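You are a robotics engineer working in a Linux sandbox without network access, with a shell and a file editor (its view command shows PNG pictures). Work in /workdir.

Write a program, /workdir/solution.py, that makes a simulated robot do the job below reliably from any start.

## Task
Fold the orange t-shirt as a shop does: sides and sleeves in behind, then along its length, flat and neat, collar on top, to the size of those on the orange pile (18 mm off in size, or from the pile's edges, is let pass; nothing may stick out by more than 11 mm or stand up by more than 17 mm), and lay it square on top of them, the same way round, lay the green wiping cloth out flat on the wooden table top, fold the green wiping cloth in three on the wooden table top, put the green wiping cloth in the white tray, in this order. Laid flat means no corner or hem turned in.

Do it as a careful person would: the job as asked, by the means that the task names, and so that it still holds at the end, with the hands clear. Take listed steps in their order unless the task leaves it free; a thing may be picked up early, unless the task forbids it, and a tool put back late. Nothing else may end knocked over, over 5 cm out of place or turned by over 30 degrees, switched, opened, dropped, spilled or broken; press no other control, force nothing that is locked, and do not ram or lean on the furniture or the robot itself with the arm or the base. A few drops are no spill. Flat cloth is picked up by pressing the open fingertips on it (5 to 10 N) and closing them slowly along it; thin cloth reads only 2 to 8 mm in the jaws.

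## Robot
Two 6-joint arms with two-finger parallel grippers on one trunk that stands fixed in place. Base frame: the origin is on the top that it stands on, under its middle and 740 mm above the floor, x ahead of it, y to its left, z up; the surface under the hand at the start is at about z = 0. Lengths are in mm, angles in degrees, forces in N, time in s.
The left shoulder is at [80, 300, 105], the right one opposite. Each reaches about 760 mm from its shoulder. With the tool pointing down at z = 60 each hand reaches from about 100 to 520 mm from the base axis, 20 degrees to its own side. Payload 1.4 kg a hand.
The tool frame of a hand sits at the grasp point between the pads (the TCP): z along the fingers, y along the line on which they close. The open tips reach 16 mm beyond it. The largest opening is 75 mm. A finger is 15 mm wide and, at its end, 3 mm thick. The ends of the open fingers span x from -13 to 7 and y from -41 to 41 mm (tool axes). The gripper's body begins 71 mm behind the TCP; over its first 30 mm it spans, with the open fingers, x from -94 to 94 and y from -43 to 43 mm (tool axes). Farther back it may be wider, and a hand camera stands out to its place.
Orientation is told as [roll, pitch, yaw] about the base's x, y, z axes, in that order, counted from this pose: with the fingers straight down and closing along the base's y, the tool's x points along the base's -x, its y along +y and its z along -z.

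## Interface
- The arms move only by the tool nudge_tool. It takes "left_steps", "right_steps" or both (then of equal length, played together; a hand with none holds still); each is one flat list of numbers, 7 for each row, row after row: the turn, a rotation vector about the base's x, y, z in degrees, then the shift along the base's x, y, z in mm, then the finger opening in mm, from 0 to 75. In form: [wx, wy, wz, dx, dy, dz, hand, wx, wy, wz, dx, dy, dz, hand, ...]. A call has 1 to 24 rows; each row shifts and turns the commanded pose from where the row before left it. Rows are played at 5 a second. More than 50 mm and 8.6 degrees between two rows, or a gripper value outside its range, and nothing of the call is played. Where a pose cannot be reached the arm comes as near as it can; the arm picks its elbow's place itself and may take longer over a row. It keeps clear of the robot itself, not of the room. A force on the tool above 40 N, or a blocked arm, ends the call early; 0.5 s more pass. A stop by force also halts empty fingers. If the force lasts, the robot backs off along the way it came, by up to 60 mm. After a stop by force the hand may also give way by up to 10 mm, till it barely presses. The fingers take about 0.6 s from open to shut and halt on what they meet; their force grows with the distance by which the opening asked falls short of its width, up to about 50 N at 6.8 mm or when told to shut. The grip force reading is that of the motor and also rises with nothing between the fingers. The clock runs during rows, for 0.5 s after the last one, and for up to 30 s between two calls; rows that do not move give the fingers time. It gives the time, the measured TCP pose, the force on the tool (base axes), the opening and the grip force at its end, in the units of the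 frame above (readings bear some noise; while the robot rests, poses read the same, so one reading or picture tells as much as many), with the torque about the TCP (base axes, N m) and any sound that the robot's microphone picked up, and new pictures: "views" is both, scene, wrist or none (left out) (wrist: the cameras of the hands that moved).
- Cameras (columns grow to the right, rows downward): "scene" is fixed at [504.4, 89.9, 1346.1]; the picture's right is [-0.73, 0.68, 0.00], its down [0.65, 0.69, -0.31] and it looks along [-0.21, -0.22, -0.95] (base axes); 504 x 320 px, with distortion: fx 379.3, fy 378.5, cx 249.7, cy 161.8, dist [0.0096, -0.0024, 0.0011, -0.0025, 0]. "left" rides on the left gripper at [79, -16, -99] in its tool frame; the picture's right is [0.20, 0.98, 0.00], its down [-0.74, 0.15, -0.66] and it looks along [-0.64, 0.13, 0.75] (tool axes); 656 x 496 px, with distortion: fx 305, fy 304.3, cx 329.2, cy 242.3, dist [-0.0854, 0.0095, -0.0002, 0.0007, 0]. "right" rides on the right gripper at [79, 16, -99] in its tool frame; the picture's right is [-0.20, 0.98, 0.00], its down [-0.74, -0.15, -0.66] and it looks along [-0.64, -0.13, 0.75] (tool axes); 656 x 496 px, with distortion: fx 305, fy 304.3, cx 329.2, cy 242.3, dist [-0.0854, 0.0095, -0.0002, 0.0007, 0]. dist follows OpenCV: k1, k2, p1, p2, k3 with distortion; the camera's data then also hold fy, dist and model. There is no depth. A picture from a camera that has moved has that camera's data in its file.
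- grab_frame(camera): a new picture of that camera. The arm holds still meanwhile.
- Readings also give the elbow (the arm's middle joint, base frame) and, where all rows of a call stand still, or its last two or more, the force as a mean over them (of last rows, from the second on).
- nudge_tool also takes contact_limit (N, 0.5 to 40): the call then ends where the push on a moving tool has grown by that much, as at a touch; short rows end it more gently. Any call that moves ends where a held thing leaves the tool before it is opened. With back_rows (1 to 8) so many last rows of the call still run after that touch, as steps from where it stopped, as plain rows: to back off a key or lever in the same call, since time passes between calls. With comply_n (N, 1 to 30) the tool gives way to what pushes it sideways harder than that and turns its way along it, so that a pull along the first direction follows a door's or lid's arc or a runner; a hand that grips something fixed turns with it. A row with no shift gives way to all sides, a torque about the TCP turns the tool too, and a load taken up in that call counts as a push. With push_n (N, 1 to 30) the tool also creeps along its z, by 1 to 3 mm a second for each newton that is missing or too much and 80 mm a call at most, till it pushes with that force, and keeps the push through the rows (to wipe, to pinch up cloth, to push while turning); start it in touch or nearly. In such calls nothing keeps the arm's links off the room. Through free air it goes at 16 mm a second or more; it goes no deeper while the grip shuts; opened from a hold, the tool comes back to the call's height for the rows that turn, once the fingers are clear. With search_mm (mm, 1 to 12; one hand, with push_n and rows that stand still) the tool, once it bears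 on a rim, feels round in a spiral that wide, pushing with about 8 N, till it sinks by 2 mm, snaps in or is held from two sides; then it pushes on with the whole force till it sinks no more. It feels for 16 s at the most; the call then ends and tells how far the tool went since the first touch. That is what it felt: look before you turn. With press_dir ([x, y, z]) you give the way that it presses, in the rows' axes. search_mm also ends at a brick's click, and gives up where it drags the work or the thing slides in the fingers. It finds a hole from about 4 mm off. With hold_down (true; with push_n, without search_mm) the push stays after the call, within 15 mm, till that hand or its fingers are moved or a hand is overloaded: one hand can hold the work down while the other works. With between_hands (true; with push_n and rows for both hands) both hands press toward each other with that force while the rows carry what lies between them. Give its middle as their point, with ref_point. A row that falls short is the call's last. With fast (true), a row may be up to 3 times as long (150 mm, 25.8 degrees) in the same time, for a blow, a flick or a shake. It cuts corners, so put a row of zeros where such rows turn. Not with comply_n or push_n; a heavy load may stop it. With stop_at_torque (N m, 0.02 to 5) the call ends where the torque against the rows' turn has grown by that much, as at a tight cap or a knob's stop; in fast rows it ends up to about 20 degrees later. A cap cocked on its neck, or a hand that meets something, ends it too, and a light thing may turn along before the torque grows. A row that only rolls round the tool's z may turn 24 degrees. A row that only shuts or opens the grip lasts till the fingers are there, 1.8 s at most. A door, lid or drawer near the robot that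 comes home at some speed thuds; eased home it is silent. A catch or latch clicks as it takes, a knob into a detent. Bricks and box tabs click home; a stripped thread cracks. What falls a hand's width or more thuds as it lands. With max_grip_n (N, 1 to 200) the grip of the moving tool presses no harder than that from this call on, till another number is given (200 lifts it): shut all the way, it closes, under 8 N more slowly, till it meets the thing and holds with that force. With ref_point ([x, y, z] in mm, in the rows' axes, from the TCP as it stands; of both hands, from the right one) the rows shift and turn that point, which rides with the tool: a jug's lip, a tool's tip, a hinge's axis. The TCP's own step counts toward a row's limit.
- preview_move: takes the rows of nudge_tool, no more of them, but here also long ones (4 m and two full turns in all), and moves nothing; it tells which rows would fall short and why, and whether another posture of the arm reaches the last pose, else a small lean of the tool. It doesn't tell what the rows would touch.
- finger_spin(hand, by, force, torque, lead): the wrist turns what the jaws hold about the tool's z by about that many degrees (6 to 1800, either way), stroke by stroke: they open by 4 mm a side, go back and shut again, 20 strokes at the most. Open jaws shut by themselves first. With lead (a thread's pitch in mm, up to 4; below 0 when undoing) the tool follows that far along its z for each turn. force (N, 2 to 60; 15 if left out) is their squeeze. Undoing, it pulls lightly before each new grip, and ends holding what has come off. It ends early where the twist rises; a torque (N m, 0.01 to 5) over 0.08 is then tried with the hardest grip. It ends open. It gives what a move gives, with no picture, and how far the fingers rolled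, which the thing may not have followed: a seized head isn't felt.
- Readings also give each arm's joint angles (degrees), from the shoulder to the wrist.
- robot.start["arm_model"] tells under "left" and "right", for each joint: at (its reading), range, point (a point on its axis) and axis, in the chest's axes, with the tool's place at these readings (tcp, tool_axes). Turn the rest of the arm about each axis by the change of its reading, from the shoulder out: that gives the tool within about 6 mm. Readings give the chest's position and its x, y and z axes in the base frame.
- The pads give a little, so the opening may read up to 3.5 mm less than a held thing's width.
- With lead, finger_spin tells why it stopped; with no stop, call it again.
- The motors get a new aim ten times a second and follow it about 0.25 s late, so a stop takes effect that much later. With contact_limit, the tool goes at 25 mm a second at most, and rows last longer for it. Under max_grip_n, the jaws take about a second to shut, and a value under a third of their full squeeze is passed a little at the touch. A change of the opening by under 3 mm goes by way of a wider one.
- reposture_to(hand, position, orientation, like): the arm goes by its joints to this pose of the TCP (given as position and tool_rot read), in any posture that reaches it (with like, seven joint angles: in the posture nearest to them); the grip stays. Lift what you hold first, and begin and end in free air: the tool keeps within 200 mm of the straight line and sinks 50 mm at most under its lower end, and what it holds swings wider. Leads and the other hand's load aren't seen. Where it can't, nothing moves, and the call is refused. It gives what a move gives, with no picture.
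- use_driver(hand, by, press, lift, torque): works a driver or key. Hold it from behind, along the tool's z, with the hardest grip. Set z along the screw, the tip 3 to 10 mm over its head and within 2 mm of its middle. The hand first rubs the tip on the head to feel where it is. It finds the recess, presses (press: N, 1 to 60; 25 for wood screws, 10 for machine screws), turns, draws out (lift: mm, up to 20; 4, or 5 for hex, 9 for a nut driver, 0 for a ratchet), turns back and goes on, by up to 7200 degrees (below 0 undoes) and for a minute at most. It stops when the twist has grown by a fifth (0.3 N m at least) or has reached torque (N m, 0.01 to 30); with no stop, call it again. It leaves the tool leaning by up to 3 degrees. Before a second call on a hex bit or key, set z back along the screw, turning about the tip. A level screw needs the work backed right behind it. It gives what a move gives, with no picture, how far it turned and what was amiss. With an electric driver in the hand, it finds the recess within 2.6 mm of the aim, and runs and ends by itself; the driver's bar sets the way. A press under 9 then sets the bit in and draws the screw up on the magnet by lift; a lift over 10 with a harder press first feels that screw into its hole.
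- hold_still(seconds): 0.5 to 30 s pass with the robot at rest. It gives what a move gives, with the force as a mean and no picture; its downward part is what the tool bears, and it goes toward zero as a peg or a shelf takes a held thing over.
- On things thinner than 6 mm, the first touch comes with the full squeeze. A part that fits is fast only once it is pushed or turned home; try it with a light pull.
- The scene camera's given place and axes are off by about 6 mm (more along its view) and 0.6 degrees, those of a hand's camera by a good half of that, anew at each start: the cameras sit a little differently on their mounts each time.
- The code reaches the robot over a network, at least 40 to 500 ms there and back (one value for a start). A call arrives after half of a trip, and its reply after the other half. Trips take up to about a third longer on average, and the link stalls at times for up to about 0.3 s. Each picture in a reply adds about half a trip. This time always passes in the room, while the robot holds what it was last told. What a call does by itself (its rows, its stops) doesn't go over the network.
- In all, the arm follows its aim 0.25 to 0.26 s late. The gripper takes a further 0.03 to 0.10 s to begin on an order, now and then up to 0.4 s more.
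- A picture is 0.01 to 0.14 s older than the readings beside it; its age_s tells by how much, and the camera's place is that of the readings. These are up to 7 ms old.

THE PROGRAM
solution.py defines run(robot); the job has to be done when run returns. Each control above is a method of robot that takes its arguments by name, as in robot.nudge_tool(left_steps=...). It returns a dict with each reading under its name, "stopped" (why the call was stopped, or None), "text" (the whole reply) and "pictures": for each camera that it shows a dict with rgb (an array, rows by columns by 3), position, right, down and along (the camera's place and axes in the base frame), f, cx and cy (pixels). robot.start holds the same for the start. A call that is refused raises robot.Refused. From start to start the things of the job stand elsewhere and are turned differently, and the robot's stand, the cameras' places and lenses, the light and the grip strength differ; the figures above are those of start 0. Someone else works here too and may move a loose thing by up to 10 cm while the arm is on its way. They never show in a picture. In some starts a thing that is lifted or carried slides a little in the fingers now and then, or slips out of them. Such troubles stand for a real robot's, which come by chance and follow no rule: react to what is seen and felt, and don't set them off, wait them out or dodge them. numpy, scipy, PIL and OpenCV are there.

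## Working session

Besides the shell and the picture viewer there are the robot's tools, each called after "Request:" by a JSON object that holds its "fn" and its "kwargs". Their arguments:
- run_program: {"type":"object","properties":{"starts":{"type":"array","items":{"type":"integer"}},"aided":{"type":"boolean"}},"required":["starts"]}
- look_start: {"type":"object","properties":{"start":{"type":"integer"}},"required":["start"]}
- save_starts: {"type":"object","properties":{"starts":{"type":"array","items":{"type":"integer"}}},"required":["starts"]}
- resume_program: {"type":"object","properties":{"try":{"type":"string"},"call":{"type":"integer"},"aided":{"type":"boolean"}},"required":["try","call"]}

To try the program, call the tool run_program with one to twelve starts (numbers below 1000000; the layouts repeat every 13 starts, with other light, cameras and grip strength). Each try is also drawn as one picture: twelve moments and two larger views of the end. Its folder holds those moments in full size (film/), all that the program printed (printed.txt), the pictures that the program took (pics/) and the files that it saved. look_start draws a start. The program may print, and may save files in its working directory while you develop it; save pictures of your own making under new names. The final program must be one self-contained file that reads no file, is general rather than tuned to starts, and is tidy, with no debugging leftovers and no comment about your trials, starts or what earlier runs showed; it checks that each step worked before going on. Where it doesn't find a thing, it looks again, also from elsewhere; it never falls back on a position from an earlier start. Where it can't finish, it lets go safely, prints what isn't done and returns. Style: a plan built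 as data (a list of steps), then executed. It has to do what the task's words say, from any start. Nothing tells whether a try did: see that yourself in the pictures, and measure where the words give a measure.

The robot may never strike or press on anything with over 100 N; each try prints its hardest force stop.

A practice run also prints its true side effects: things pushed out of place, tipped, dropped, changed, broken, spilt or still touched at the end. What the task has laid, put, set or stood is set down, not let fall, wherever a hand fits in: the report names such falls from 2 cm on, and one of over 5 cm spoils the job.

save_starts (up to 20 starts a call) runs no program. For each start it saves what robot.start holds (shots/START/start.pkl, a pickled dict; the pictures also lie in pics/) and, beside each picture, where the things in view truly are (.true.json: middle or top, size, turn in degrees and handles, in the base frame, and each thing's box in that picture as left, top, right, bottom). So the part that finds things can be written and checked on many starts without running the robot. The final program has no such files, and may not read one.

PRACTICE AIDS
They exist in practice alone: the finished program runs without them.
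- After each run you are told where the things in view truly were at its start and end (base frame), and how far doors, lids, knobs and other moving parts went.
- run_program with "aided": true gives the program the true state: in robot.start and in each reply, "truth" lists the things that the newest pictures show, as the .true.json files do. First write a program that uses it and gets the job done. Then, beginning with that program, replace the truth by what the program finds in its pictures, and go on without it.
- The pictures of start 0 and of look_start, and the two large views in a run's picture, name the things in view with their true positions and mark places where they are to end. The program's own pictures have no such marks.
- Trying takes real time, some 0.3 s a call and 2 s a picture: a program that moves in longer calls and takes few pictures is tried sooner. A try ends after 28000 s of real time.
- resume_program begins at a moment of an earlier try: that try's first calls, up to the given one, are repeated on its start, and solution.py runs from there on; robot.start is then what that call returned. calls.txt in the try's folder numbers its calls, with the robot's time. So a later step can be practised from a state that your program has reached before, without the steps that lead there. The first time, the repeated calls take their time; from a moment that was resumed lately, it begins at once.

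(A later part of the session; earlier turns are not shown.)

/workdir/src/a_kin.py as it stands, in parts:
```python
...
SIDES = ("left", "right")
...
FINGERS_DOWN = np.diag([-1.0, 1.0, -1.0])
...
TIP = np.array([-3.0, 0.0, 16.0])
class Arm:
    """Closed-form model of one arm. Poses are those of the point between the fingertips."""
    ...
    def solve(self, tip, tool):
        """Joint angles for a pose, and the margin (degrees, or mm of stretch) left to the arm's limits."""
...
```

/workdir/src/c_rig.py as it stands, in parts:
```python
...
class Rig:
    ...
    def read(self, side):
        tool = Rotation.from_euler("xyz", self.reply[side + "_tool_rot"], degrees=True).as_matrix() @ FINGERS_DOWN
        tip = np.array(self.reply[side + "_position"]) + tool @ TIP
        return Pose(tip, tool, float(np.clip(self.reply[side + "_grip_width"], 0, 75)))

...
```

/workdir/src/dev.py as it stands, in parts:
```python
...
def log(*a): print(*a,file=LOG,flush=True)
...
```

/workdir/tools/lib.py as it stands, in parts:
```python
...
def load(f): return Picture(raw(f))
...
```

```bash
cd /workdir; cat tools/sum.sh tools/tops.py tools/mont.py; tools/sum.sh 012 1 2 4 5 6 9 10 11; ls runs/012_start1
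```

```text
#!/bin/bash
# usage: sum.sh RUN starts...
r=$1; shift
for s in "$@"; do echo -n "== $s: "; grep -E "^TRUTH" runs/${r}_start$s/log.txt | sed -E "s/.*TRUTH (\S+) .*top_z': ([0-9.]+).*/\1 \2/" | tr '\n' ' '; echo; grep -E "^(pack|MARK|tight)" runs/${r}_start$s/log.txt | cut -c1-110 | head -5;  grep -E "out of reach|stopped" runs/${r}_start$s/log.txt | sed -E 's/^( *[0-9]+ +\S+).* w[0-9.]+ +/\1 /' | cut -c1-170 | head -4; done
import sys,glob
from PIL import Image, ImageDraw
# usage: tops.py width x0,x1,y0,y1 run... ; one row per run
w=int(sys.argv[1]); x0,x1,y0,y1=map(float,sys.argv[2].split(','))
rows=[sorted(glob.glob(r if '*' in r else r+'/top_*.png')) for r in sys.argv[3:]]
box=[int(v/1.5) for v in (450-y1,760-x1,450-y0,760-x0)]
h=int(w*(box[3]-box[1])/(box[2]-box[0]))
W=Image.new('RGB',(w*max(map(len,rows)),h*len(rows)))
for i,r in enumerate(rows):
    for j,f in enumerate(r):
        im=Image.open(f).crop(box).resize((w,h),Image.LANCZOS)
        ImageDraw.Draw(im).text((3,3),f.split('/')[-2][4:]+' '+f.split('/')[-1][4:-4],fill=(0,0,255)); W.paste(im,(w*j,h*i))
W.save('/workdir/v/a.png')
import sys
from PIL import Image, ImageDraw
def mont(files,out,cols=3,w=500):
    import os
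    if os.path.exists(out): os.remove(out)
    files=[f for f in files if os.path.exists(f)]
    ims=[Image.open(f).convert('RGB') for f in files]
    h=max(int(w*i.size[1]/i.size[0]) for i in ims)
    W=Image.new('RGB',(w*cols,h*((len(ims)+cols-1)//cols)))
    for k,(f,i) in enumerate(zip(files,ims)):
        i=i.resize((w,int(w*i.size[1]/i.size[0])),Image.LANCZOS)
        ImageDraw.Draw(i).text((4,4),f.split('/')[-1][:-4],fill=(0,0,255))
        W.paste(i,(w*(k%cols),h*(k//cols)))
    W.save(out)
if __name__=='__main__':
    mont(sys.argv[3:],'/workdir/v/a.png',int(sys.argv[1]),int(sys.argv[2]))
== 1: start 7.0 fold 31.0 fold 37.0 slid 36.0 half 52.0 towed 48.0 end 93.0 
MARK 40
pack [ 591.3 -192.3] 18.46525145870919 302.3819387156733 218.40435931500076
pack [ 586.7 -173. ] 16.447423083596334 304.6001707249786 207.90324825076334
tight right [695.   94.4 337.6] 10 -36 205 [22. 67. 14. -4. 53. 27.]
tight right [685.1  92.7 337.6] 10 -27 205 [22. 66. 14. -4. 53. 28.]
 41 preview stopped in row 8 (left hand): the force on the tool passed its limit at 40 N (the readings are from after the stop); the commanded pose is now the measured on
 53 mid stopped in row 7 (left hand): the held thing left the tool; the commanded pose is now the measured one
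 60 free right hand out of reach, approached as far as the arm can: row 7 (row 7: the arm can't take that pose from this posture; short by 15.0 mm and 0.0 degrees)
 72 free right hand out of reach, approached as far as the arm can: row 6 (row 6: joint 4 at its end (1 is at the shoulder); short by 11.0 mm and 0.0 degrees)
== 2: start 7.0 fold 26.0 fold 37.0 slid 37.0 half 61.0 towed 50.0 end 84.0 
MARK 46
tight left [667.3 -97.9  50. ] 65 6 -3 [ 21.  86.  31. -20.  47. 101.]
tight left [667.2 -98.7  33.1] 65 4 -17 [ 21.  89.  28. -18.  48. 101.]
pack [ 521.3 -186.7] 2.82446218452219 351.17064039544584 220.6234537707679
pack [ 451.3 -161.2] 29.615033714367513 261.7426913744397 331.3061386417377
 44 free right hand out of reach, approached as far as the arm can: row 5 (row 5: joint 4 at its end (1 is at the shoulder); short by 8.0 mm and 0.0 degrees)
 47 preview stopped in row 8 (left hand): the force on the tool passed its limit at 40 N (the readings are from after the stop); the commanded pose is now the measured on
 63 land stopped in row 3 (left hand): the force on the tool passed its limit at 40 N (the readings are from after the stop); the commanded pose is now the measured one
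 66 free stopped in row 2 (left hand): the force on the tool passed its limit at 40 N (the readings are from after the stop); the commanded pose is now the measured one
== 4: start 7.0 fold 28.0 fold 38.0 slid 39.0 half 49.0 towed 68.0 end 68.0 
MARK 46
tight left [665.6 -92.3  40.6] 70 6 4 [ 21.  81.  34.  -2.  50. 103.]
tight left [671.3 -92.3  33.2] 70 6 -9 [ 21.  84.  32.  -8.  50. 104.]
pack [ 634.9 -196.2] 31.184981864926954 362.55193943674897 196.75522318437118
pack [548.7 -21. ] -21.386585904994774 434.31545359883535 305.5662559713372
 78 free right hand out of reach, approached as far as the arm can: row 6 (row 6: joint 4 at its end (1 is at the shoulder); short by 12.0 mm and 0.0 degrees)
 84 press stopped in row 3 (right hand): the force on the tool passed its limit at 40 N (the readings are from after the stop); the commanded pose is now the measured one
 90 go left hand out of reach, approached as far as the arm can: row 18 (row 18: the arm is stretched; short by 20.0 mm and 2.0 degrees)
 96 go stopped in row 5 (left hand): the arm was blocked (hand on something outside); the commanded pose is now the measured one
== 5: start 7.0 fold 27.0 fold 41.0 slid 41.0 half 56.0 towed 54.0 end 111.0 
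MARK 40
pack [ 606.9 -179.9] 83.43504392463467 357.1421133762 319.08029718980697
pack [ 610.5 -178.3] 61.318553780687125 295.8362836935323 332.5009585412038
tight right [ 737.7 -250.1  272.8] 61 -12 231 [  3.  56.  14.  47.  73. -62.]
tight right [ 737.7 -250.1  342.8] 61 -55 301 [  3.  50.  14.  53.  73. -62.]
 47 press right hand out of reach, approached as far as the arm can: row 2 (row 2: the arm would meet the robot's body; short by 11.0 mm and 0.0 degrees)
 50 shut right hand out of reach, approached as far as the arm can: row 1 (row 1: the arm would meet the robot's body; short by 11.0 mm and 1.0 degrees)
 53 mid right hand out of reach, approached as far as the arm can: row 1 (row 1: the arm would meet the robot's body; short by 23.0 mm and 1.0 degrees)
 72 free right hand out of reach, approached as far as the arm can: row 6 (row 6: joint 4 at its end (1 is at the shoulder); short by 21.0 mm and 0.0 degrees)
== 6: start 7.0 fold 28.0 fold 28.0 slid 26.0 half 26.0 towed 25.0 end 88.0 
MARK 44
pack [ 452.7 -166.1] -1.8130620923344622 493.1831952962359 220.7269757015005
pack [ 452.9 -166.3] -1.6675482287740238 493.2669904450301 221.24265147840725
tight right [766.8  68.8 526.3] -4 -161 387 [19. 55. 14.  3. 56. 38.]
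tight right [756.8  69.5 526.3] -4 -153 386 [19. 55. 14.  3. 56. 39.]
 42 free right hand out of reach, approached as far as the arm can: row 7 (row 7: joint 4 at its end (1 is at the shoulder); short by 23.0 mm and 0.0 degrees)
 51 press right hand out of reach, approached as far as the arm can: row 1 (row 1: the arm would meet the robot's body; short by 15.0 mm and 0.0 degrees)
 54 shut right hand out of reach, approached as far as the arm can: row 1 (row 1: the arm would meet the robot's body; short by 7.0 mm and 1.0 degrees)
 57 mid right hand out of reach, approached as far as the arm can: row 1 (row 1: the arm would meet the robot's body; short by 28.0 mm and 0.0 degrees)
== 9: start 7.0 fold 40.0 fold 34.0 slid 34.0 half 34.0 towed 52.0 end 52.0 
MARK 46
tight left [ 636.9 -150.5   49.8] 65 5 -3 [ 26.  86.  30. -18.  50. 106.]
tight left [ 642.4 -150.7   33.8] 65 -1 -16 [ 26.  95.  14.  -8.  50. 106.]
pack [ 416.2 -235.3] -5.037913450078122 489.5562010706066 214.8162539088434
pack [ 556.7 -188.5] -58.1156362068227 282.05398679430516 305.55524810114656
 47 preview stopped in row 8 (left hand): the force on the tool passed its limit at 40 N (the readings are from after the stop); the commanded pose is now the measured on
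 50 above right hand out of reach, approached as far as the arm can: row 6 (row 6: the arm would meet the robot's body; short by 6.0 mm and 1.0 degrees)
 53 press right hand out of reach, approached as far as the arm can: row 1 (row 1: the arm would meet the robot's body; short by 23.0 mm and 1.0 degrees)
 56 shut right hand out of reach, approached as far as the arm can: row 1 (row 1: the arm would meet the robot's body; short by 10.0 mm and 0.0 degrees)
== 10: start 7.0 fold 26.0 fold 26.0 slid 26.0 half 54.0 towed 49.0 end 112.0 
MARK 40
tight left [ 660.6 -128.5   50. ] 71 3 -3 [ 24.  88.  27. -17.  51. 110.]
tight left [ 649.4 -127.6   34.3] 71 6 -2 [ 25.  82.  32.  -3.  52. 108.]
pack [ 611.1 -238.5] -2.214167664305563 254.06318718848803 235.83839592401372
pack [ 609.  -230.5] 0.2734549454233104 249.91124460656698 222.3647833262565
 57 land stopped in row 10 (left hand): the force on the tool passed its limit at 40 N (the readings are from after the stop); the commanded pose is now the measured one
 72 free right hand out of reach, approached as far as the arm can: row 5 (row 5: joint 4 at its end (1 is at the shoulder); short by 18.0 mm and 0.0 degrees)
 90 go stopped in row 6 (left hand): the arm was blocked; the commanded pose is now the measured one
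 93 free left hand out of reach, approached as far as the arm can: row 6 (row 6: the arm can't take that pose from this posture; short by 18.0 mm and 0.0 degrees)
== 11: start 7.0 fold 26.0 fold 33.0 slid 32.0 half 42.0 towed 39.0 end 77.0 
MARK 46
tight left [654.3 -85.4  33.1] 63 6 3 [20. 80. 33.  4. 48. 94.]
pack [ 568.8 -186.1] -9.289466434719714 246.65542270337585 225.96227165546208
pack [ 467.3 -263.1] -7.260731976360859 245.6967911157571 220.93895559174075
 44 free right hand out of reach, approached as far as the arm can: row 6 (row 6: joint 4 at its end (1 is at the shoulder); short by 21.0 mm and 0.0 degrees)
 66 free right hand out of reach, approached as far as the arm can: row 6 (row 6: the arm can't take that pose from this posture; short by 10.0 mm and 0.0 degrees)
 78 free right hand out of reach, approached as far as the arm can: row 5 (row 5: joint 4 at its end (1 is at the shoulder); short by 7.0 mm and 0.0 degrees)
 90 go stopped in row 14 (left hand): the held thing left the tool; the commanded pose is now the measured one
calls.txt
film
film.png
log.pkl
log.txt
pics
printed.txt
solution.py
top_002_start.png
top_010_Llook.png
top_012_Llook.png
top_019_fold.png
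top_027_Rlook.png
top_029_Rlook.png
top_036_fold.png
top_040_slid.png
top_054_mid.png
top_062_half.png
top_074_towed.png
top_085_hang.png
top_089_over.png
top_098_end.png
w_004_Labove.png
w_006_Lpress.png
w_008_Lshut.png
w_014_Lopen.png
w_017_Lafter.png
w_021_Rabove.png
w_023_Rpress.png
w_025_Rshut.png
w_031_Ropen.png
w_034_Rafter.png
w_042_pre.png
w_043_pre.png
w_045_lenabove.png
w_046_lenabove.png
w_048_lenpress.png
w_049_lenpress.png
w_051_lenshut.png
w_052_lenshut.png
w_055_mid.png
w_056_mid.png
w_058_land.png
w_059_land.png
w_064_towabove.png
w_066_towpress.png
w_068_towshut.png
w_071_towed.png
w_076_liftabove.png
w_077_liftabove.png
w_079_liftpress.png
w_080_liftpress.png
w_082_liftshut.png
w_083_liftshut.png
w_086_hang.png
w_087_hang.png
w_091_laid.png
w_092_laid.png
w_095_done.png
w_096_done.png
```

```bash
cd /workdir; python3 tools/tops.py 200 100,760,-560,100 'runs/012_start1/top_0*[dtf].png' 'runs/012_start2/top_0*[dtf].png' 'runs/012_start4/top_0*[dtf].png' 'runs/012_start5/top_0*[dtf].png' 'runs/012_start6/top_0*[dtf].png' 'runs/012_start9/top_0*[dtf].png' 'runs/012_start10/top_0*[dtf].png' 'runs/012_start11/top_0*[dtf].png'; for s in 1 2 4 5 6 9 10 11; do echo == $s; grep -E "^(edge|\[\[|strip|few)" runs/012_start$s/log.txt; done
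```

```text
== 1
edge L 4.6 2.7
edge L 0.9 3.2
[[104, 104, 102, 104, 104, 107, 107], [158, 266, 248, 178, 178, 177, 179]]
edge R 4.8 7.9
edge R -2.3 10.2
[[98, 100, 100, 104, 106, 107, 109], [100, 102, 100, 102, 104, 107, 109]]
strip [ 203.5 -154.8] -3.129552252102826 486.8354678417636 211.33414084576518 [[91, 101, 104, 111, 109, 107, 104], [105, 108, 100, 98, 108, 113, 118]]
== 2
edge L -0.9 1.0
edge L -0.7 1.2
[[100, 103, 101, 103, 105, 104, 104], [154, 263, 245, 177, 177, 178, 180]]
edge R 3.1 -2.7
edge R 0.6 -0.4
[[102, 107, 107, 105, 105, 106, 106], [96, 101, 101, 103, 103, 106, 106]]
strip [ 201.  -142.1] -5.348783084633681 487.55302712464135 213.92082966174593 [[95, 102, 107, 110, 110, 109, 104], [107, 107, 103, 101, 108, 113, 116]]
== 4
edge L 17.7 13.8
edge L 2.9 8.5
[[106, 106, 102, 102, 101, 103, 105], [160, 264, 246, 176, 179, 179, 179]]
edge R 3.1 11.1
edge R -0.2 11.3
[[100, 102, 100, 102, 103, 105, 105], [102, 102, 104, 106, 111, 111, 115]]
strip [ 207.9 -166.2] -0.22009250860247676 483.904237172579 214.73686019319638 [[96, 101, 107, 111, 112, 110, 106], [108, 107, 103, 105, 111, 116, 122]]
== 5
edge L 11.0 6.0
edge L 4.0 -2.1
[[109, 108, 104, 104, 105, 105, 104], [159, 262, 246, 178, 179, 181, 181]]
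edge R -0.8 17.2
edge R -4.7 14.9
[[105, 105, 102, 104, 107, 107, 106], [101, 105, 104, 104, 107, 113, 114]]
strip [ 209.  -163.1] -1.0827046049360831 489.6101859855898 214.8412434554195 [[100, 103, 106, 112, 111, 107, 104], [104, 109, 104, 100, 109, 113, 118]]
== 6
edge L 13.9 2.2
edge L 2.7 4.6
[[103, 105, 104, 106, 108, 110, 113], [155, 263, 249, 176, 178, 178, 177]]
few 24
[[99, 99, 102, 104, 108, 112, 113], [109, 111, 109, 108, 110, 112, 113]]
strip [ 208.1 -158.7] -1.895946394077754 493.2663816514398 221.55608617087123 [[100, 104, 111, 115, 116, 112, 112], [108, 108, 106, 107, 112, 120, 122]]
== 9
edge L 7.1 9.9
edge L 0.7 3.0
[[103, 107, 103, 105, 105, 106, 110], [155, 265, 247, 179, 179, 178, 180]]
edge R 8.1 1.7
edge R -1.7 12.1
[[131, 133, 127, 119, 111, 110, 110], [77, 81, 87, 99, 105, 110, 114]]
strip [ 172.1 -214.3] -5.061377477690058 490.5021150165902 215.51839134627556 [[105, 110, 106, 107, 108, 113, 118], [106, 106, 107, 111, 110, 108, 108]]
== 10
edge L 18.8 18.8
edge L 2.2 7.5
[[111, 112, 108, 110, 112, 111, 117], [162, 264, 246, 178, 180, 181, 179]]
edge R 5.7 6.8
edge R -0.7 2.3
[[103, 106, 104, 110, 112, 113, 115], [106, 106, 102, 102, 104, 107, 107]]
strip [ 232.9 -240.9] 0.9149352772163866 490.7997965400206 214.06373204407285 [[104, 105, 104, 107, 110, 108, 112], [106, 107, 104, 105, 108, 112, 113]]
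== 11
edge L 11.6 -7.7
edge L 2.7 -1.6
[[105, 105, 101, 103, 105, 105, 103], [155, 263, 249, 179, 179, 179, 181]]
edge R 9.2 2.4
edge R 0.5 1.3
[[91, 95, 97, 101, 103, 105, 105], [105, 105, 103, 103, 103, 107, 107]]
strip [ 206.  -135.3] -7.095563132317579 482.01434502972734 206.64536904439683 [[94, 99, 102, 108, 108, 105, 100], [106, 104, 99, 100, 106, 113, 115]]
```

View /workdir/v/a.png

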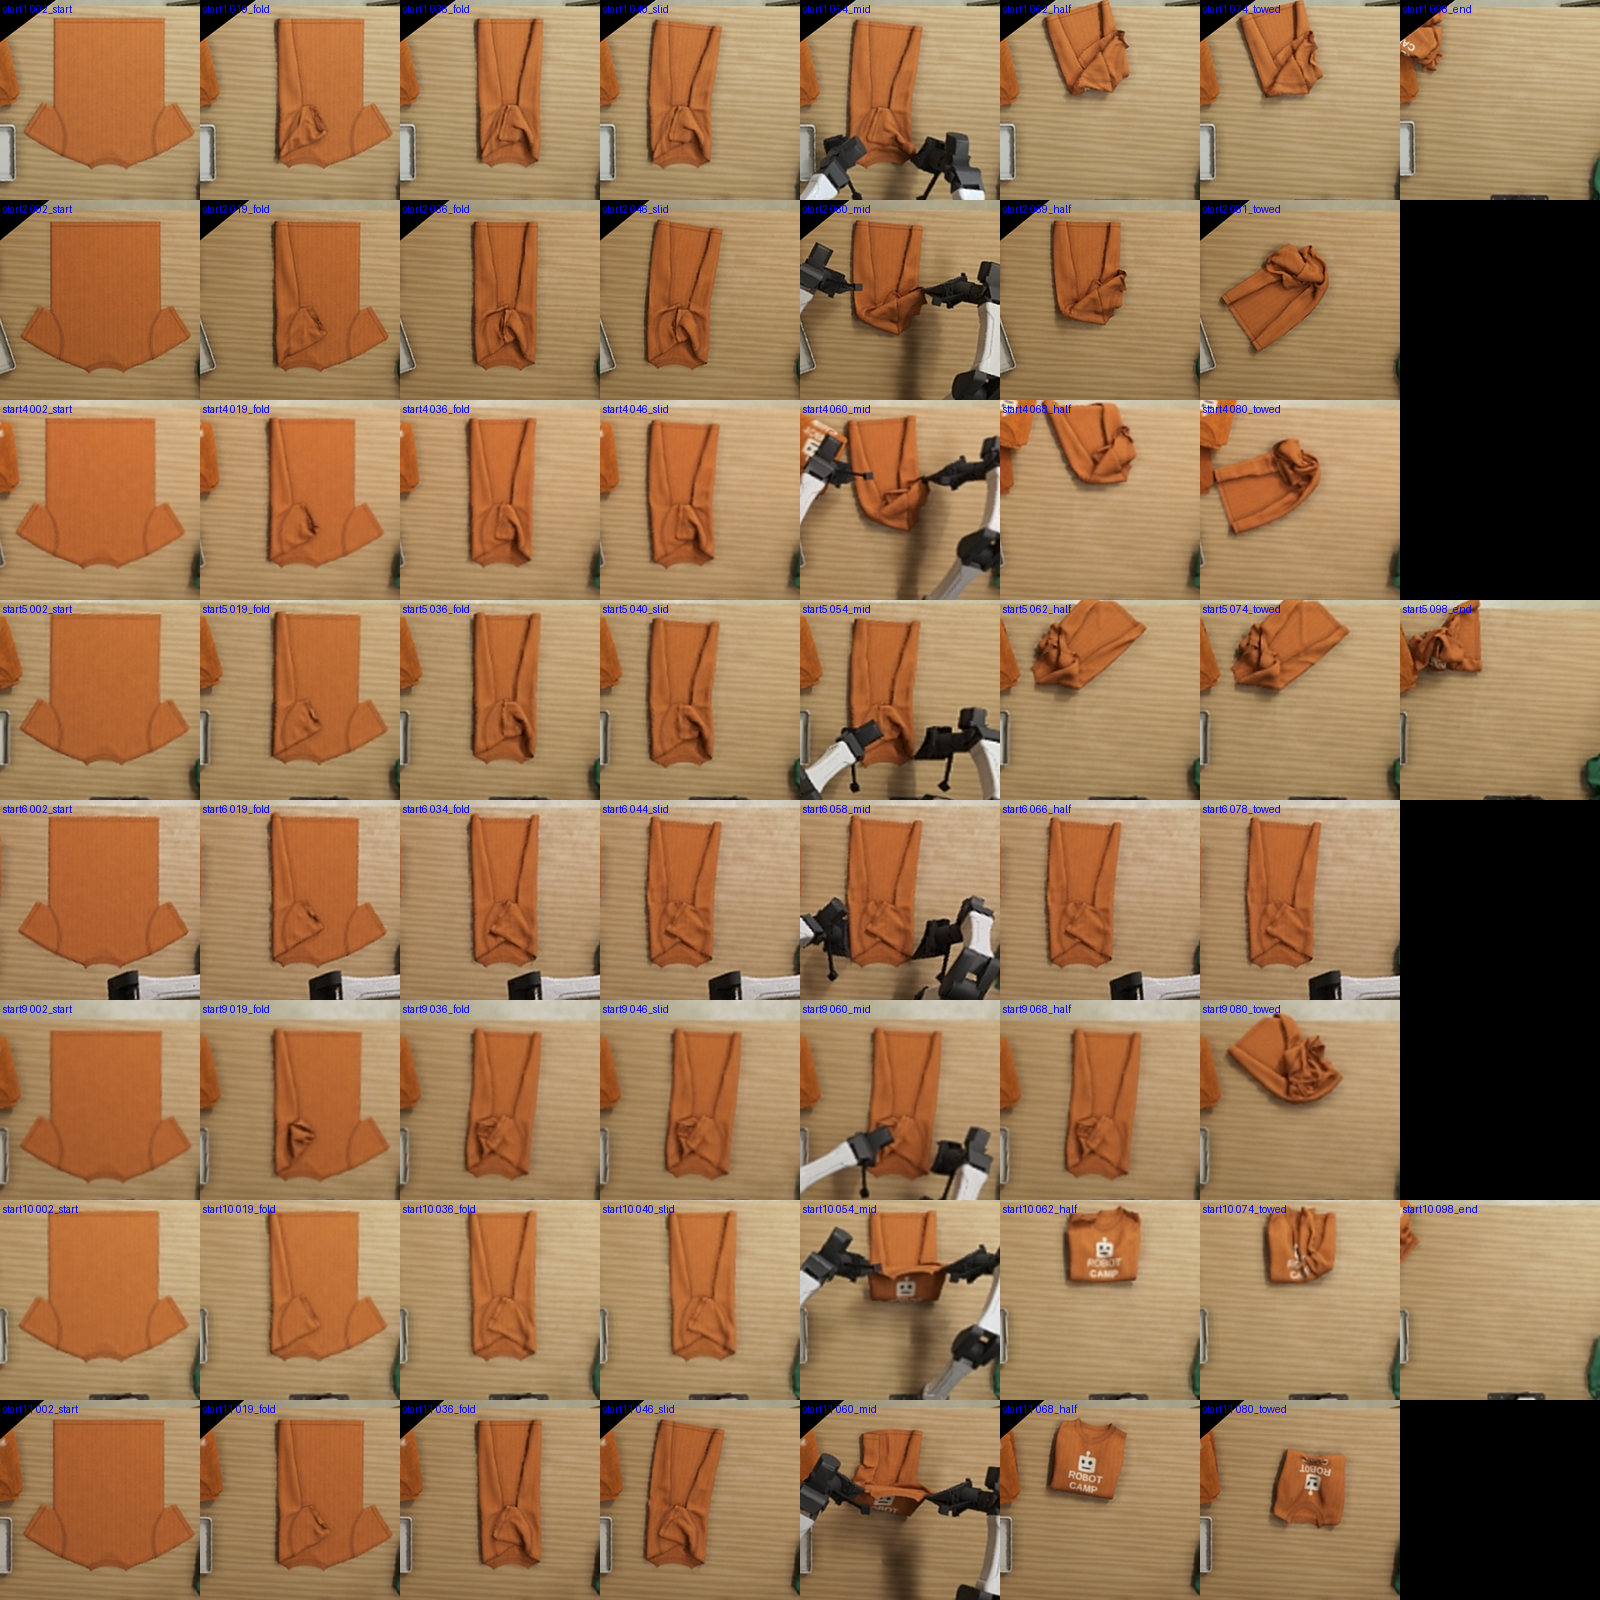

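```bash
cd /workdir; python3 tools/mont.py 6 270 runs/012_start11/w_0[4-9]*.png runs/012_start11/w_1*.png; sed -n '/^MARK/,$p' runs/012_start11/log.txt | cut -c1-260
```

```text
MARK 46
strip [ 206.  -135.3] -7.095563132317579 482.01434502972734 206.64536904439683 [[94, 99, 102, 108, 108, 105, 100], [106, 104, 99, 100, 106, 113, 115]]
 47 preview  t=66.2 |l [660.3 -84.5  57. ] err[3.5 4.6 7. ] rot[ 0.6 -0.1  0.7] F[-4.2  1.8  1.5] w49.9 |r [ 621.7 -288.    39.4] err[-11.6  -2.3 -10.6] rot[0.9 1.7 2.4] F[-4.7  3.2 -2.1] w50.1 
reg left [660.3 -84.5] pred [  1.2 -10.2] 12 [  3.6 -13.7  -6.6   1.    4.7   1.3] 0.7
reg right [ 621.7 -288. ] pred [ 0.8 -9.5] 8 [-6.6 -5.8 -8.1 -1.7 -1.2 -2.4] 0.61
 50 above    t=69.3 |l [254.2 -45.3  42.6] err[ 6.7 -5.3 -3.8] rot[-0.1  0.1  1. ] F[ 2.7 -2.7  1.9] w28.2 |r [ 215.9 -227.8   47.6] err[-10.1  -0.1   3.1] rot[-1.   3.4 -0.9] F[ 1.4  0.4 -0.3] w28.3 
reg left [254.2 -45.3] pred [  3.1 -12.6] 10 [ 8.2 -8.2 -3.7  2.1 -2.7  0.8] 1.0
reg right [ 215.9 -227.8] pred [  2.3 -10.9] 7 [ 14.6 -17.5  -0.9  -2.9  -1.   -0.5] 1.0
 53 press    t=71.9 |l [247.  -45.7   4.5] err[ 4.2 -4.8  9.9] rot[-1.3 -0.3  0.1] F[ 0.9 -0.5  3.4] w28.2 |r [ 204.8 -223.     3.1] err[-7.9 -0.3  4.3] rot[-0.2  2.3 -0.2] F[0. 0. 7.] w27.7 
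 56 shut     t=74.6 |l [244.  -52.7   4.1] err[ 2.8  1.  12.3] rot[-1.4 -0.4 -0.1] F[-1.4  3.   3.6] w3.0 |r [ 204.5 -217.1    2.6] err[-9.9 -7.6  4.8] rot[-1.1  2.3 -0.1] F[-0.1 -1.5  8.6] w1.2 
 59 mid      t=80.0 |l [487.2 -73.5 153.5] err[-6.8 -2.5  0.8] rot[-0.1  0.2 -0.7] F[-4.3  0.9 -1.1] w3.0 |r [ 461.1 -263.7  151.1] err[-13.1  -2.9   0.6] rot[1.9 1.1 1.9] F[-2.4  1.9 -1.5] w0.8 
tight left [654.3 -85.4  33.1] 63 6 3 [20. 80. 33.  4. 48. 94.]
 63 land     t=84.6 |l [643.5 -90.9  38. ] err[-10.8  -5.5   4.8] rot[-0.   0.6 -0.8] F[-4.7  0.3  1.7] w3.0 |r [ 624.8 -289.8   28.8] err[-15.3  -1.2  -2.2] rot[2.7 3.  2.3] F[-2.1  1.7 -0.4] w0.8 
 66 free     t=87.7 |l [640.9 -55.6  62.4] err[0. 0. 0.] rot[0. 0. 0.] F[ 2.2 -0.4 -0.5] w25.4 |r [ 614.2 -308.5   67.4] err[0. 0. 0.] rot[0. 0. 0.] F[-2.8  1.5 -0.3] w25.4  right hand out of reach, approached as far as the arm can: row 6 (row 6: the arm can't
TRUTH half 90.0 {'centre': [560.0, -178.0, 16.0], 'top_z': 42.0, 'own_corners': [[650.0, -127.0, 5.0], [659.0, -271.0, 6.0], [523.0, -251.0, 9.0], [547.0, -151.0, 5.0]], 'lies_open': 0.29, 'neck': [682.0, -203.0, 3.0]}
pack [ 568.8 -186.1] -9.289466434719714 246.65542270337585 225.96227165546208
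 69 above    t=92.9 |r [ 460.4 -157.5   58.3] err[-1.4 -1.2 11.5] rot[ 0.4 -0.9  0.9] F[-2.9 -0.2 -0.7] w43.0 
reg right [ 460.4 -157.5] pred [  0.4 -11.7] 5 [-21.2 -12.1  -8.7  -1.7  -0.8  -0.4] 0.39
 71 press    t=94.9 |r [ 460.9 -158.5    7.5] err[ 5.7  2.5 14.8] rot[ 1.  -1.8  0.8] F[1.3 1.3 3.2] w43.0 
 73 shut     t=97.6 |r [ 473.5 -161.9    6.4] err[-1.   4.4 17.1] rot[ 1.1 -1.2  1. ] F[-3.8  0.2  4.4] w4.9 
 76 towed    t=108.1 |r [ 569.2 -256.7   19.5] err[ 1.7 -6.7  4.2] rot[ 0.4 -0.2 -1. ] F[-4.6 -1.3 -1. ] w3.4 
 78 free     t=110.5 |r [ 590.2 -250.    49.7] err[0. 0. 0.] rot[0. 0. 0.] F[-5.  -0.6 -1.8] w24.8  right hand out of reach, approached as far as the arm can: row 5 (row 5: joint 4 at its end (1 is at the shoulder); short by 7.0 mm and 0.0 degrees)
TRUTH towed 112.8 {'centre': [484.0, -259.0, 15.0], 'top_z': 39.0, 'own_corners': [[387.0, -314.0, 5.0], [383.0, -164.0, 6.0], [518.0, -188.0, 9.0], [497.0, -289.0, 5.0]], 'lies_open': 0.28, 'neck': [362.0, -234.0, 6.0]}
pack [ 467.3 -263.1] -7.260731976360859 245.6967911157571 220.93895559174075
pile {'name': 'folded orange t-shirt', 'centre': [535.0, 156.0, 31.0], 'size': [215.0, 244.0, 21.0], 'yaw': 97.0, 'tilt': 0, 'foot_top_z': [21.0, 41.0]}
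 81 above    t=115.8 |l [ 385.4 -140.9   62.6] err[-5.1 -0.3 13.8] rot[-0.1  0.4 -0.7] F[-1.6  2.3  0.1] w45.4 |r [ 340.4 -343.8   43.1] err[-28.9  -2.   -2.6] rot[ 6.  -0.   0.3] F[-2.2  1.1 -1.2] w44.9 
reg left [ 385.4 -140.9] pred [ 5.8 -9.6] 6 [17.1 -9.7 -4.9  2.8  1.3  0. ] 0.75
reg right [ 340.4 -343.8] pred [  3.4 -10. ] 6 [  8.3 -13.5   4.1  -0.4   6.8  -1. ] 0.88
 84 press    t=118.5 |l [ 376.4 -133.6    5.1] err[ 6.1 -1.8 18.1] rot[-1.  -1.  -0.1] F[-1.5  3.7  0.5] w45.4 |r [ 338.6 -339.3    1.2] err[-23.   -2.4   4.2] rot[ 5.6 -0.9  0.6] F[-1.1  0.3  4.7] w44.9 
 87 shut     t=121.8 |l [ 373.7 -142.3    3.5] err[ 7.8  9.9 21.5] rot[ 0.5 -1.   0.1] F[-0.1  5.   1.9] w0.4 |r [ 339.8 -330.5   -0.6] err[-24.4 -15.6   4.1] rot[ 2.5 -0.   0.4] F[-2.3 -2.3  4.3] w1.1 
 90 go       t=126.6 |l [ 494.3 -156.5  211.7] err[0. 0. 0.] rot[0. 0. 0.] F[-1.1 -0.3 -0.4] w0.0 |r [ 451.2 -353.8  203.9] err[0. 0. 0.] rot[0. 0. 0.] F[ 0.9 -1.4  0.5] w1.1 stopped in row 14 (left hand): the held thing left the tool; the commanded pose is no
far 127.84839555787855
 94 go       t=131.6 |l [646.1 268.1 277.7] err[-3.7 -1.5 -6. ] rot[0.3 1.8 0.6] F[-2.8 -0.4 -2.3] w0.0 |r [672.2  74.4 284.6] err[-1.3 -3.   0.9] rot[-0.5  0.7 -0.2] F[-3.7 -1.2 -2. ] w1.1 
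 96 go       t=136.0 |l [437.8 245.7  49.4] err[-1.   2.  -7.6] rot[ 0.1  1.2 -0. ] F[ 2.8  1.3 -0.7] w0.0 |r [464.4  51.3  58. ] err[ 2.  -0.2  1. ] rot[ 1.  -0.9  0.4] F[3.3 1.  0.6] w1.0 
 99 free     t=139.2 |l [433.5 257.   96.6] err[0. 0. 0.] rot[0. 0. 0.] F[ 0.8  0.3 -1.4] w24.3 |r [465.8  42.3 105.4] err[0. 0. 0.] rot[0. 0. 0.] F[-3.  -1.2 -0.2] w24.7  right hand out of reach, approached as far as the arm can: row 6 (row 6: joint 4 at its 
TRUTH end 144.6 {'centre': [635.0, -6.0, 27.0], 'top_z': 77.0, 'own_corners': [[636.0, -172.0, 6.0], [513.0, -84.0, 7.0], [622.0, 7.0, 10.0], [655.0, 32.0, 45.0]], 'lies_open': 0.3, 'neck': [579.0, 92.0, 43.0]}
```

View /workdir/v/a.png

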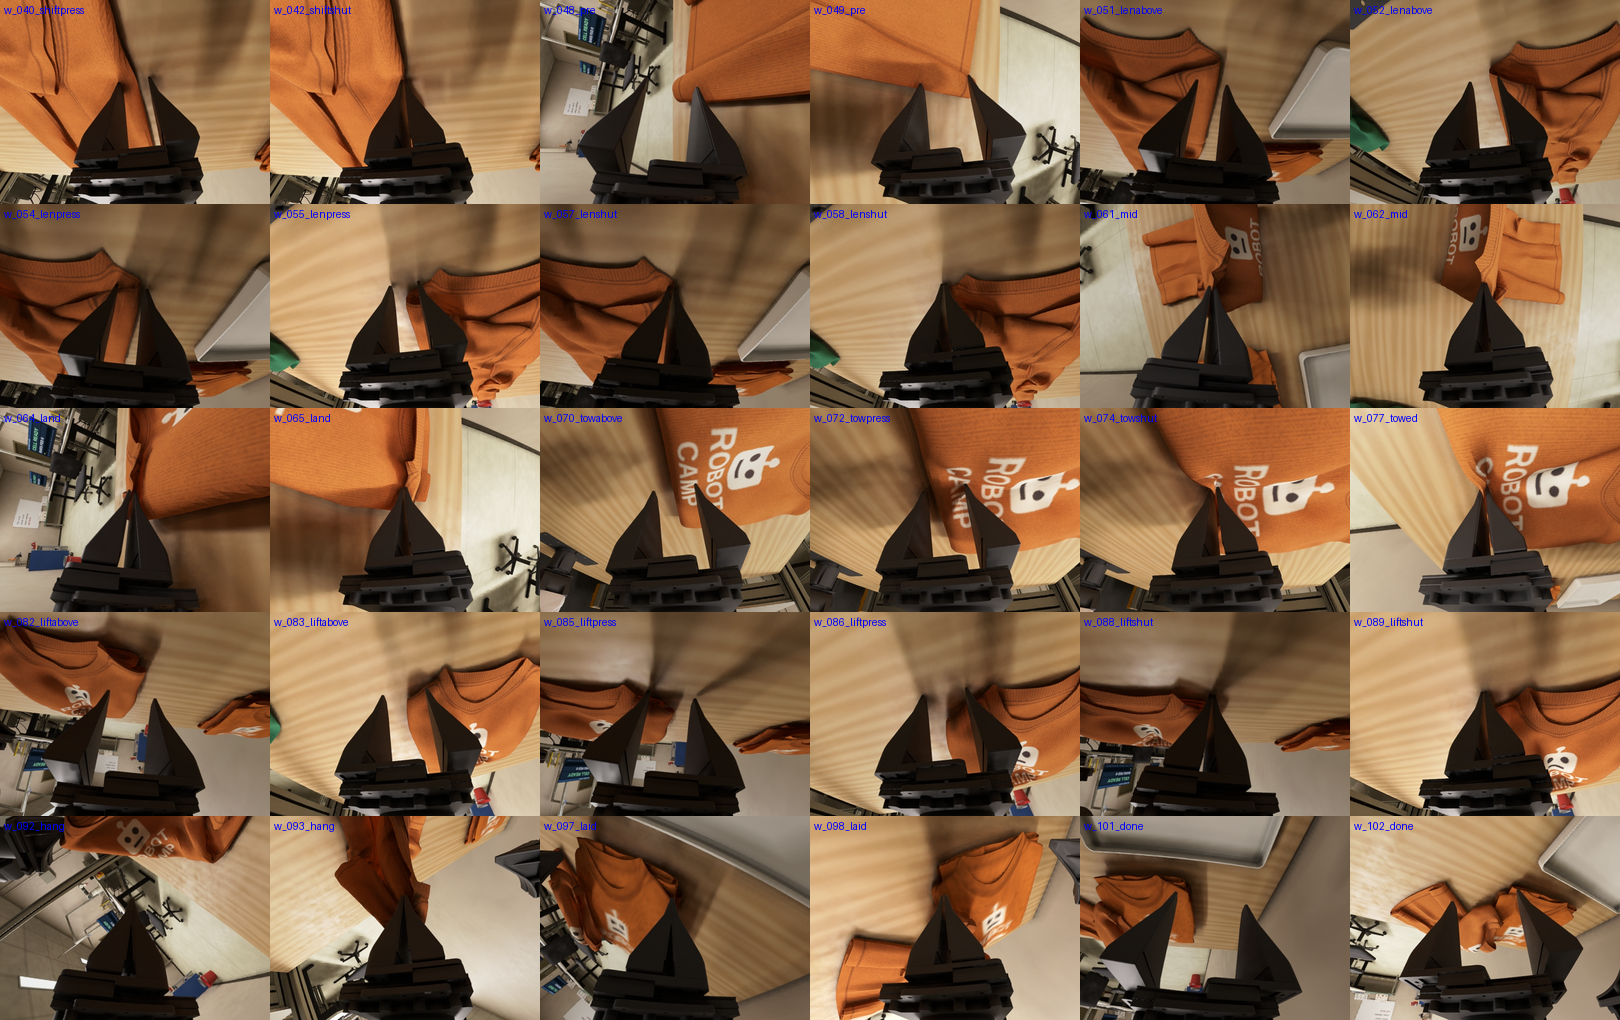

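```bash
cd /workdir; cat tools/lib.py; cat > tools/t6.py <<'E'
import sys,pickle,glob,numpy as np
exec(open('src/a_kin.py').read())
np.set_printoptions(precision=1,suppress=True,linewidth=200)
st=pickle.load(open('shots/1/start.pkl','rb'))
for run in sys.argv[1:]:
    n=int(run.split('start')[1]); st=pickle.load(open(f'shots/{n}/start.pkl','rb'))
    L=pickle.load(open(run+'/log.pkl','rb'))
    for s in SIDES:
        arm=Arm(s,st); prev=None
        for e in L:
            if e['name']!='nudge_tool' or s+'_steps' not in e['kw'] or e['stopped'] or 'out of reach' in e['text']: continue
            tip,tool,w=e['aim'][s]; qa,_=arm.solve(tip,tool)
            rows=np.array(e['kw'][s+'_steps']).reshape(-1,7)
            # pose before the last 2 rows
            tcp=tip-tool@TIP; R=tool
            for r in rows[::-1][:1]:
                tcp=tcp-r[3:6]; R=Rotation.from_rotvec(r[:3],degrees=True).as_matrix().T@R
            qp,_=arm.solve(tcp+R@TIP,R)
            qm=np.array(e[s+'_joint angles'])[[0,1,3,4,5,6]]
            Rm=Rotation.from_euler("xyz", e[s + "_tool_rot"], degrees=True).as_matrix() @ FINGERS_DOWN
            tm=np.array(e[s+'_position'])+Rm@TIP
            qs,_=arm.solve(tm,Rm)
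            if tip[2]>30: print(s[0],e['n'],tip,'err',tm-tip,'dq',qa-qp,'qerr',qs-qa,'q',qa.round(0))
E
python3 tools/t6.py runs/012_start11
```

```text
import sys,pickle,json,glob,os
for _f in ('a_kin','b_cam','c_rig','d_see'): exec(open(f'/workdir/src/{_f}.py').read())
from PIL import Image
np.set_printoptions(precision=1,suppress=True,linewidth=200)
def raw(f):
    d=json.load(open(f[:-4]+'.json')); d['rgb']=np.array(Image.open(f).convert('RGB')); return d
def load(f): return Picture(raw(f))
def pics(run,cam): return sorted(glob.glob(f'/workdir/runs/{run}/pics/*_{cam}.png'))
def shot(i): return pickle.load(open(f'/workdir/shots/{i}/start.pkl','rb'))
def true(i): return json.load(open(f'/workdir/shots/{i}/pics/000_scene.true.json'))['things']
def tip_of(pic,side):
    # tool pose from the nominal camera mount
    s=1 if side=='right' else -1
    M=Rotation.from_matrix(np.column_stack([[-0.2028*s,0.9792,0],[-0.7390,-0.1531*s,-0.6561],[-0.6425,-0.1331*s,0.7547]])).as_matrix()
    tool=pic.axes@M.T; return pic.position-tool@np.array([79,16*s,-99])+tool@TIP, tool
def sheet(ims,cols,out='/workdir/v/a.png'):
    h=max(i.shape[0] for i in ims); w=max(i.shape[1] for i in ims)
    W=np.zeros((h*((len(ims)+cols-1)//cols),w*cols,3),np.uint8)
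    for k,i in enumerate(ims): W[h*(k//cols):h*(k//cols)+i.shape[0],w*(k%cols):w*(k%cols)+i.shape[1]]=i
    Image.fromarray(W).save(out)
HALF=np.array([(3,0),(0,30),(-11,60),(1,82),(11,113),(37,170),(88,257),(106,278),(203,222),(197,184),(484,182)],float)
def true_patch(T):
    C=np.array(T['own_corners'])[:,:2]; n=np.array(T['neck'][:2])
    ax=unit((C[0]+C[1])/2-n); R=np.array([ax,[-ax[1],ax[0]]]).T
    poly=np.vstack([HALF,HALF[::-1]*[1,-1]])@R.T+n
    m=np.zeros(TABLE.shape,np.uint8); cv2.fillPoly(m,[np.round(TABLE.to_cells(poly)*16).astype(np.int32)],1,shift=4)
    return Patch(m>0)
l 1 [260.  299.9 200. ] err [ 4.2 -1.1  3.2] dq [-0.1 -8.1  4.6 -0.2  0.1 -0.1] qerr [-0.1  0.7 -1.1 -0.  -0.4 -0. ] q [  0. -24. 103.  79.  90.  -0.]
l 18 [260.  299.9 200. ] err [ 3.  -0.4  1.8] dq [0. 0. 0. 0. 0. 0.] qerr [-0.3  0.7 -0.8  0.  -0.5 -0.2] q [  0. -24. 103.  79.  90.   0.]
l 35 [260.  299.9 200. ] err [ 2.4 -0.2  1.5] dq [ 0.  0.  0.  0.  0. -0.] qerr [-0.3  0.5 -0.6  0.  -0.5 -0.2] q [  0. -24. 103.  79.  90.   0.]
l 45 [260.  299.9 200. ] err [ 2.2 -0.2  1.3] dq [ 0.  0.  0.  0.  0. -0.] qerr [-0.2  0.5 -0.6  0.1 -0.4 -0.1] q [  0. -24. 103.  79.  90.   0.]
l 47 [656.8 -89.1  50. ] err [3.5 4.6 7. ] dq [ 2.6 12.9 -8.9 -9.5 -5.3 11.8] qerr [-0.4 -0.6 -0.9  2.   0.5 -0.6] q [21. 79. 32.  4. 47. 95.]
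l 50 [247.5 -40.   46.4] err [ 6.7 -5.3 -3.8] dq [ 6.  -7.8  7.5 11.2  7.1 -7.6] qerr [-0.5  1.9 -2.2  0.2 -0.1  0.5] q [57. 33. 77. 71. 90. 49.]
l 59 [494.  -71.  152.7] err [-6.8 -2.5  0.8] dq [-1.3  1.9 -1.2 -5.  -1.5 -0.9] qerr [ 0.5 -1.3  2.2 -0.7 -0.2 -0.2] q [27. 52. 35. 69. 55. 94.]
l 63 [654.3 -85.4  33.1] err [-10.8  -5.5   4.8] dq [-0.1  3.4 -2.1 -1.3  0.  -0.1] qerr [ 0.7 -3.5  5.9 -2.  -0.2  0.2] q [20. 80. 33.  4. 48. 94.]
l 67 [260.  299.9 200. ] err [ 4.  -7.1 13. ] dq [ -2.3 -11.3   6.3  10.    5.5 -11.6] qerr [ 1.9  1.4 -3.9  1.8  0.2  1.5] q [  0. -24. 103.  79.  90.  -0.]
l 79 [260.  299.9 200. ] err [ 2.7 -6.3 10.6] dq [0. 0. 0. 0. 0. 0.] qerr [ 1.8  1.3 -3.3  1.7  0.4  1.4] q [  0. -24. 103.  79.  90.   0.]
l 81 [ 390.4 -140.6   48.8] err [-5.1 -0.3 13.8] dq [  8.2  12.  -10.5  -1.1   3.    6.6] qerr [ 0.3  1.8 -6.8  5.1 -0.5 -0.3] q [ 57.  60.  29.  72. 111.  46.]
l 94 [649.9 269.6 283.7] err [-3.7 -1.5 -6. ] dq [-3.5  2.9 -3.6 -0.9 -0.5 -2.2] qerr [ 0.4 -0.5  1.   1.2  1.2  0.1] q [-9. 42. 33. 46. 50.  5.]
l 96 [438.7 243.7  57. ] err [-1.   2.  -7.6] dq [ 0.1 -4.4  8.4 -4.   0.   0.1] qerr [-0.2  1.3 -0.2  0.2  0.2 -0.3] q [-5. 32. 81. 66. 60.  2.]
l 100 [367.8 286.6 130. ] err [7.7 0.9 6.6] dq [ 4.9 -9.9  6.9 -0.3 14.9  0.2] qerr [-0.2  0.3 -2.   0.1 -0.1 -0.6] q [ 2. 13. 85. 78. 90.  0.]
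l 103 [260.  299.9 200. ] err [ 3.8  1.6 10.4] dq [-0.3 -4.6  2.3  0.1  0.   0. ] qerr [-0.1  0.2 -2.3  0.5  0.1 -1.1] q [  0. -24. 103.  79.  90.   0.]
r 1 [  77.4 -499.3  200. ] err [ 0.3 -4.6  1.5] dq [-14.2  -8.2   4.8  -0.4   0.1  -0.1] qerr [ 0.2  0.6 -0.5 -0.5  0.2 -0.5] q [-85. -24. 103.  79.  90.   0.]
r 3 [362.1 -16.3  47.1] err [-4.6  8.8  6.4] dq [15.4  7.5 -3.9 -0.8  0.   8.8] qerr [ 1.3 -0.3 -1.   0.6 -0.1  0.8] q [38. 36. 71. 73. 90. 70.]
r 13 [ 357.3 -271.4   33.3] err [-1.8  0.1 -3.1] dq [-0.4 -0.9  0.4 -0.  -0.6  0.1] qerr [0.2 0.5 0.  0.  0.5 0.2] q [-14.  33.  92.  78.  48. -49.]
r 15 [ 388.7 -321.4   64.8] err [-2.4  0.4 -7.5] dq [ 3.4 -0.5 -0.9  0.5  6.7  2.2] qerr [-0.2  0.7  1.  -0.6 -0.5 -0.3] q [ -4.  26.  83.  77.  82. -37.]
r 16 [ 286.7 -270.6   50. ] err [-3.   0.2  1. ] dq [ 4.4 -7.7  9.4 -2.8  3.2 15.1] qerr [-0.2 -0.4  0.2  0.5 -0.4 -0. ] q [  6.   1. 117.  62.  90.   6.]
r 18 [  77.4 -499.3  200. ] err [ 4.5  3.1 -7.2] dq [-15.2  -4.2  -2.4   2.9   0.   -1. ] qerr [ 1.7 -0.6  2.  -0.8  0.6  1.3] q [-85. -24. 103.  79.  90.   0.]
r 20 [ 355.2 -481.    46.2] err [-4.5  5.2 -0.2] dq [ 7.   6.5 -2.4 -1.2 -0.  -7.4] qerr [ 0.4 -1.1  1.6 -0.3  0.   1.5] q [-26.  22.  92.  65.  90. -56.]
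r 30 [ 347.3 -234.8   32.4] err [-1.   0.  -4.6] dq [ 0.4 -0.7  0.2  0.2  0.7  0.1] qerr [-0.3  1.1 -0.6  0.3 -0.8 -0. ] q [ 35.  33.  95.  80. 137.  64.]
r 32 [ 377.  -183.8   63.9] err [-2.1  0.2 -6.3] dq [-3.4  0.1 -1.   0.8 -6.5 -1.6] qerr [ 0.2  0.3  1.1 -0.8  0.2  0.3] q [18. 29. 80. 79. 97. 49.]
r 33 [ 276.8 -235.7   50. ] err [ 0.9  2.2 -1.3] dq [ -2.   -9.   10.7  -3.7  -2.7 -12.1] qerr [ 0.8  0.9 -0.6  0.2  0.6  0.9] q [ 14.   0. 118.  62.  90.  14.]
r 35 [  77.4 -499.3  200. ] err [ 4.6 -0.4 -3.7] dq [-14.1  -3.5  -2.2   2.5   0.   -2. ] qerr [ 1.7  0.   0.9 -0.7  0.6  1.1] q [-85. -24. 103.  79.  90.   0.]
r 37 [ 435.5 -153.2   46.8] err [-5.8  3.6 -5. ] dq [14.9  9.1 -5.4 -0.6  0.   2.7] qerr [ 0.6 -1.7  3.9 -2.7 -0.3  0.2] q [20. 40. 65. 75. 90. 19.]
r 45 [  77.4 -499.3  200. ] err [-13.   -3.5   0.9] dq [-14.5  -9.9   8.3  -0.7  -0.   -3.8] qerr [-2.2  3.1 -2.6  2.1  1.2 -2.2] q [-85. -24. 103.  79.  90.   0.]
r 47 [ 633.3 -285.7   50. ] err [-11.6  -2.3 -10.6] dq [ 9.  11.  -8.2 -2.4 -5.1  7.9] qerr [-0.7  2.2 -2.1  4.2 -1.4 -3.7] q [-13.  64.  37.  60.  49.  63.]
r 50 [ 226.  -227.7   44.5] err [-10.1  -0.1   3.1] dq [  5.2 -12.3  15.3   0.3   6.8  -6.4] qerr [ 0.5  1.3 -1.1  3.3 -0.2  1.4] q [ 18. -10. 129.  61.  90.  25.]
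r 59 [ 474.2 -260.8  150.5] err [-13.1  -2.9   0.6] dq [ 0.1  4.4 -6.4  0.  -0.6  0.1] qerr [-1.2  0.2  0.7  3.1 -1.5 -3.9] q [-14.  31.  68.  80.  53.  62.]
r 63 [ 640.2 -288.6   31. ] err [-15.3  -1.2  -2.2] dq [ 0.1  2.9 -1.  -0.9  0.3 -0. ] qerr [-1.   4.1 -7.3  9.  -2.8 -3.5] q [-13.  68.  34.  59.  49.  63.]
r 67 [  77.4 -499.3  200. ] err [ 4.5 -1.5  7.3] dq [ -8.6 -11.6  10.    0.5   5.4  -7.2] qerr [ 0.5  0.3 -1.8  0.7 -0.8  0.2] q [-85. -24. 103.  79.  90.   0.]
r 69 [ 461.8 -156.3   46.8] err [-1.4 -1.2 11.5] dq [14.2  7.9 -3.5 -1.3  0.  16. ] qerr [-0.2 -1.5 -0.2  0.8 -0.2 -1.1] q [ 15.  32.  78.  70.  90. 112.]
r 79 [  77.4 -499.3  200. ] err [-20.3  -3.4  -1.6] dq [-11.8 -10.6   9.4  -0.4  -0.   10.3] qerr [-11.7   2.1  -1.    1.1  -9.4 -12.5] q [-85. -24. 103.  79.  90.   0.]
r 81 [ 369.3 -341.7   45.6] err [-28.9  -2.   -2.6] dq [11.1  6.1 -0.8 -2.1  0.  -0.1] qerr [-4.3 -4.8  7.2 -1.2 -5.9 -4.7] q [-8. 19. 97. 64. 90. -0.]
r 94 [673.5  77.4 283.7] err [-1.3 -3.   0.9] dq [  2.4  13.7 -18.2  -3.6   0.8   1.9] qerr [-0.2 -1.2  1.3  0.8 -0.1 -0.2] q [ 22.  61.  32. -13.  53.  30.]
r 96 [462.3  51.5  57. ] err [ 2.  -0.2  1. ] dq [ 1.   0.6 -0.9  4.8  1.   0.8] qerr [-0.3 -1.2  2.4 -2.1 -0.6 -0.6] q [30. 59. 36. 69. 62. 26.]
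r 100 [404.4 -11.2 130. ] err [ -7.4  -6.9 -15.9] dq [  5.5 -12.5  15.9  -2.1  14.4 -12.5] qerr [-0.1  2.   0.   2.4  0.4  1.9] q [40. 36. 52. 76. 90.  0.]
r 103 [  77.4 -499.3  200. ] err [ -4.5 -17.1  -1.3] dq [-15.6  -7.5   6.4   0.4   0.    0. ] qerr [-0.9  4.5 -2.6 -0.6  0.8 -0.2] q [-85. -24. 103.  79.  90.   0.]
```

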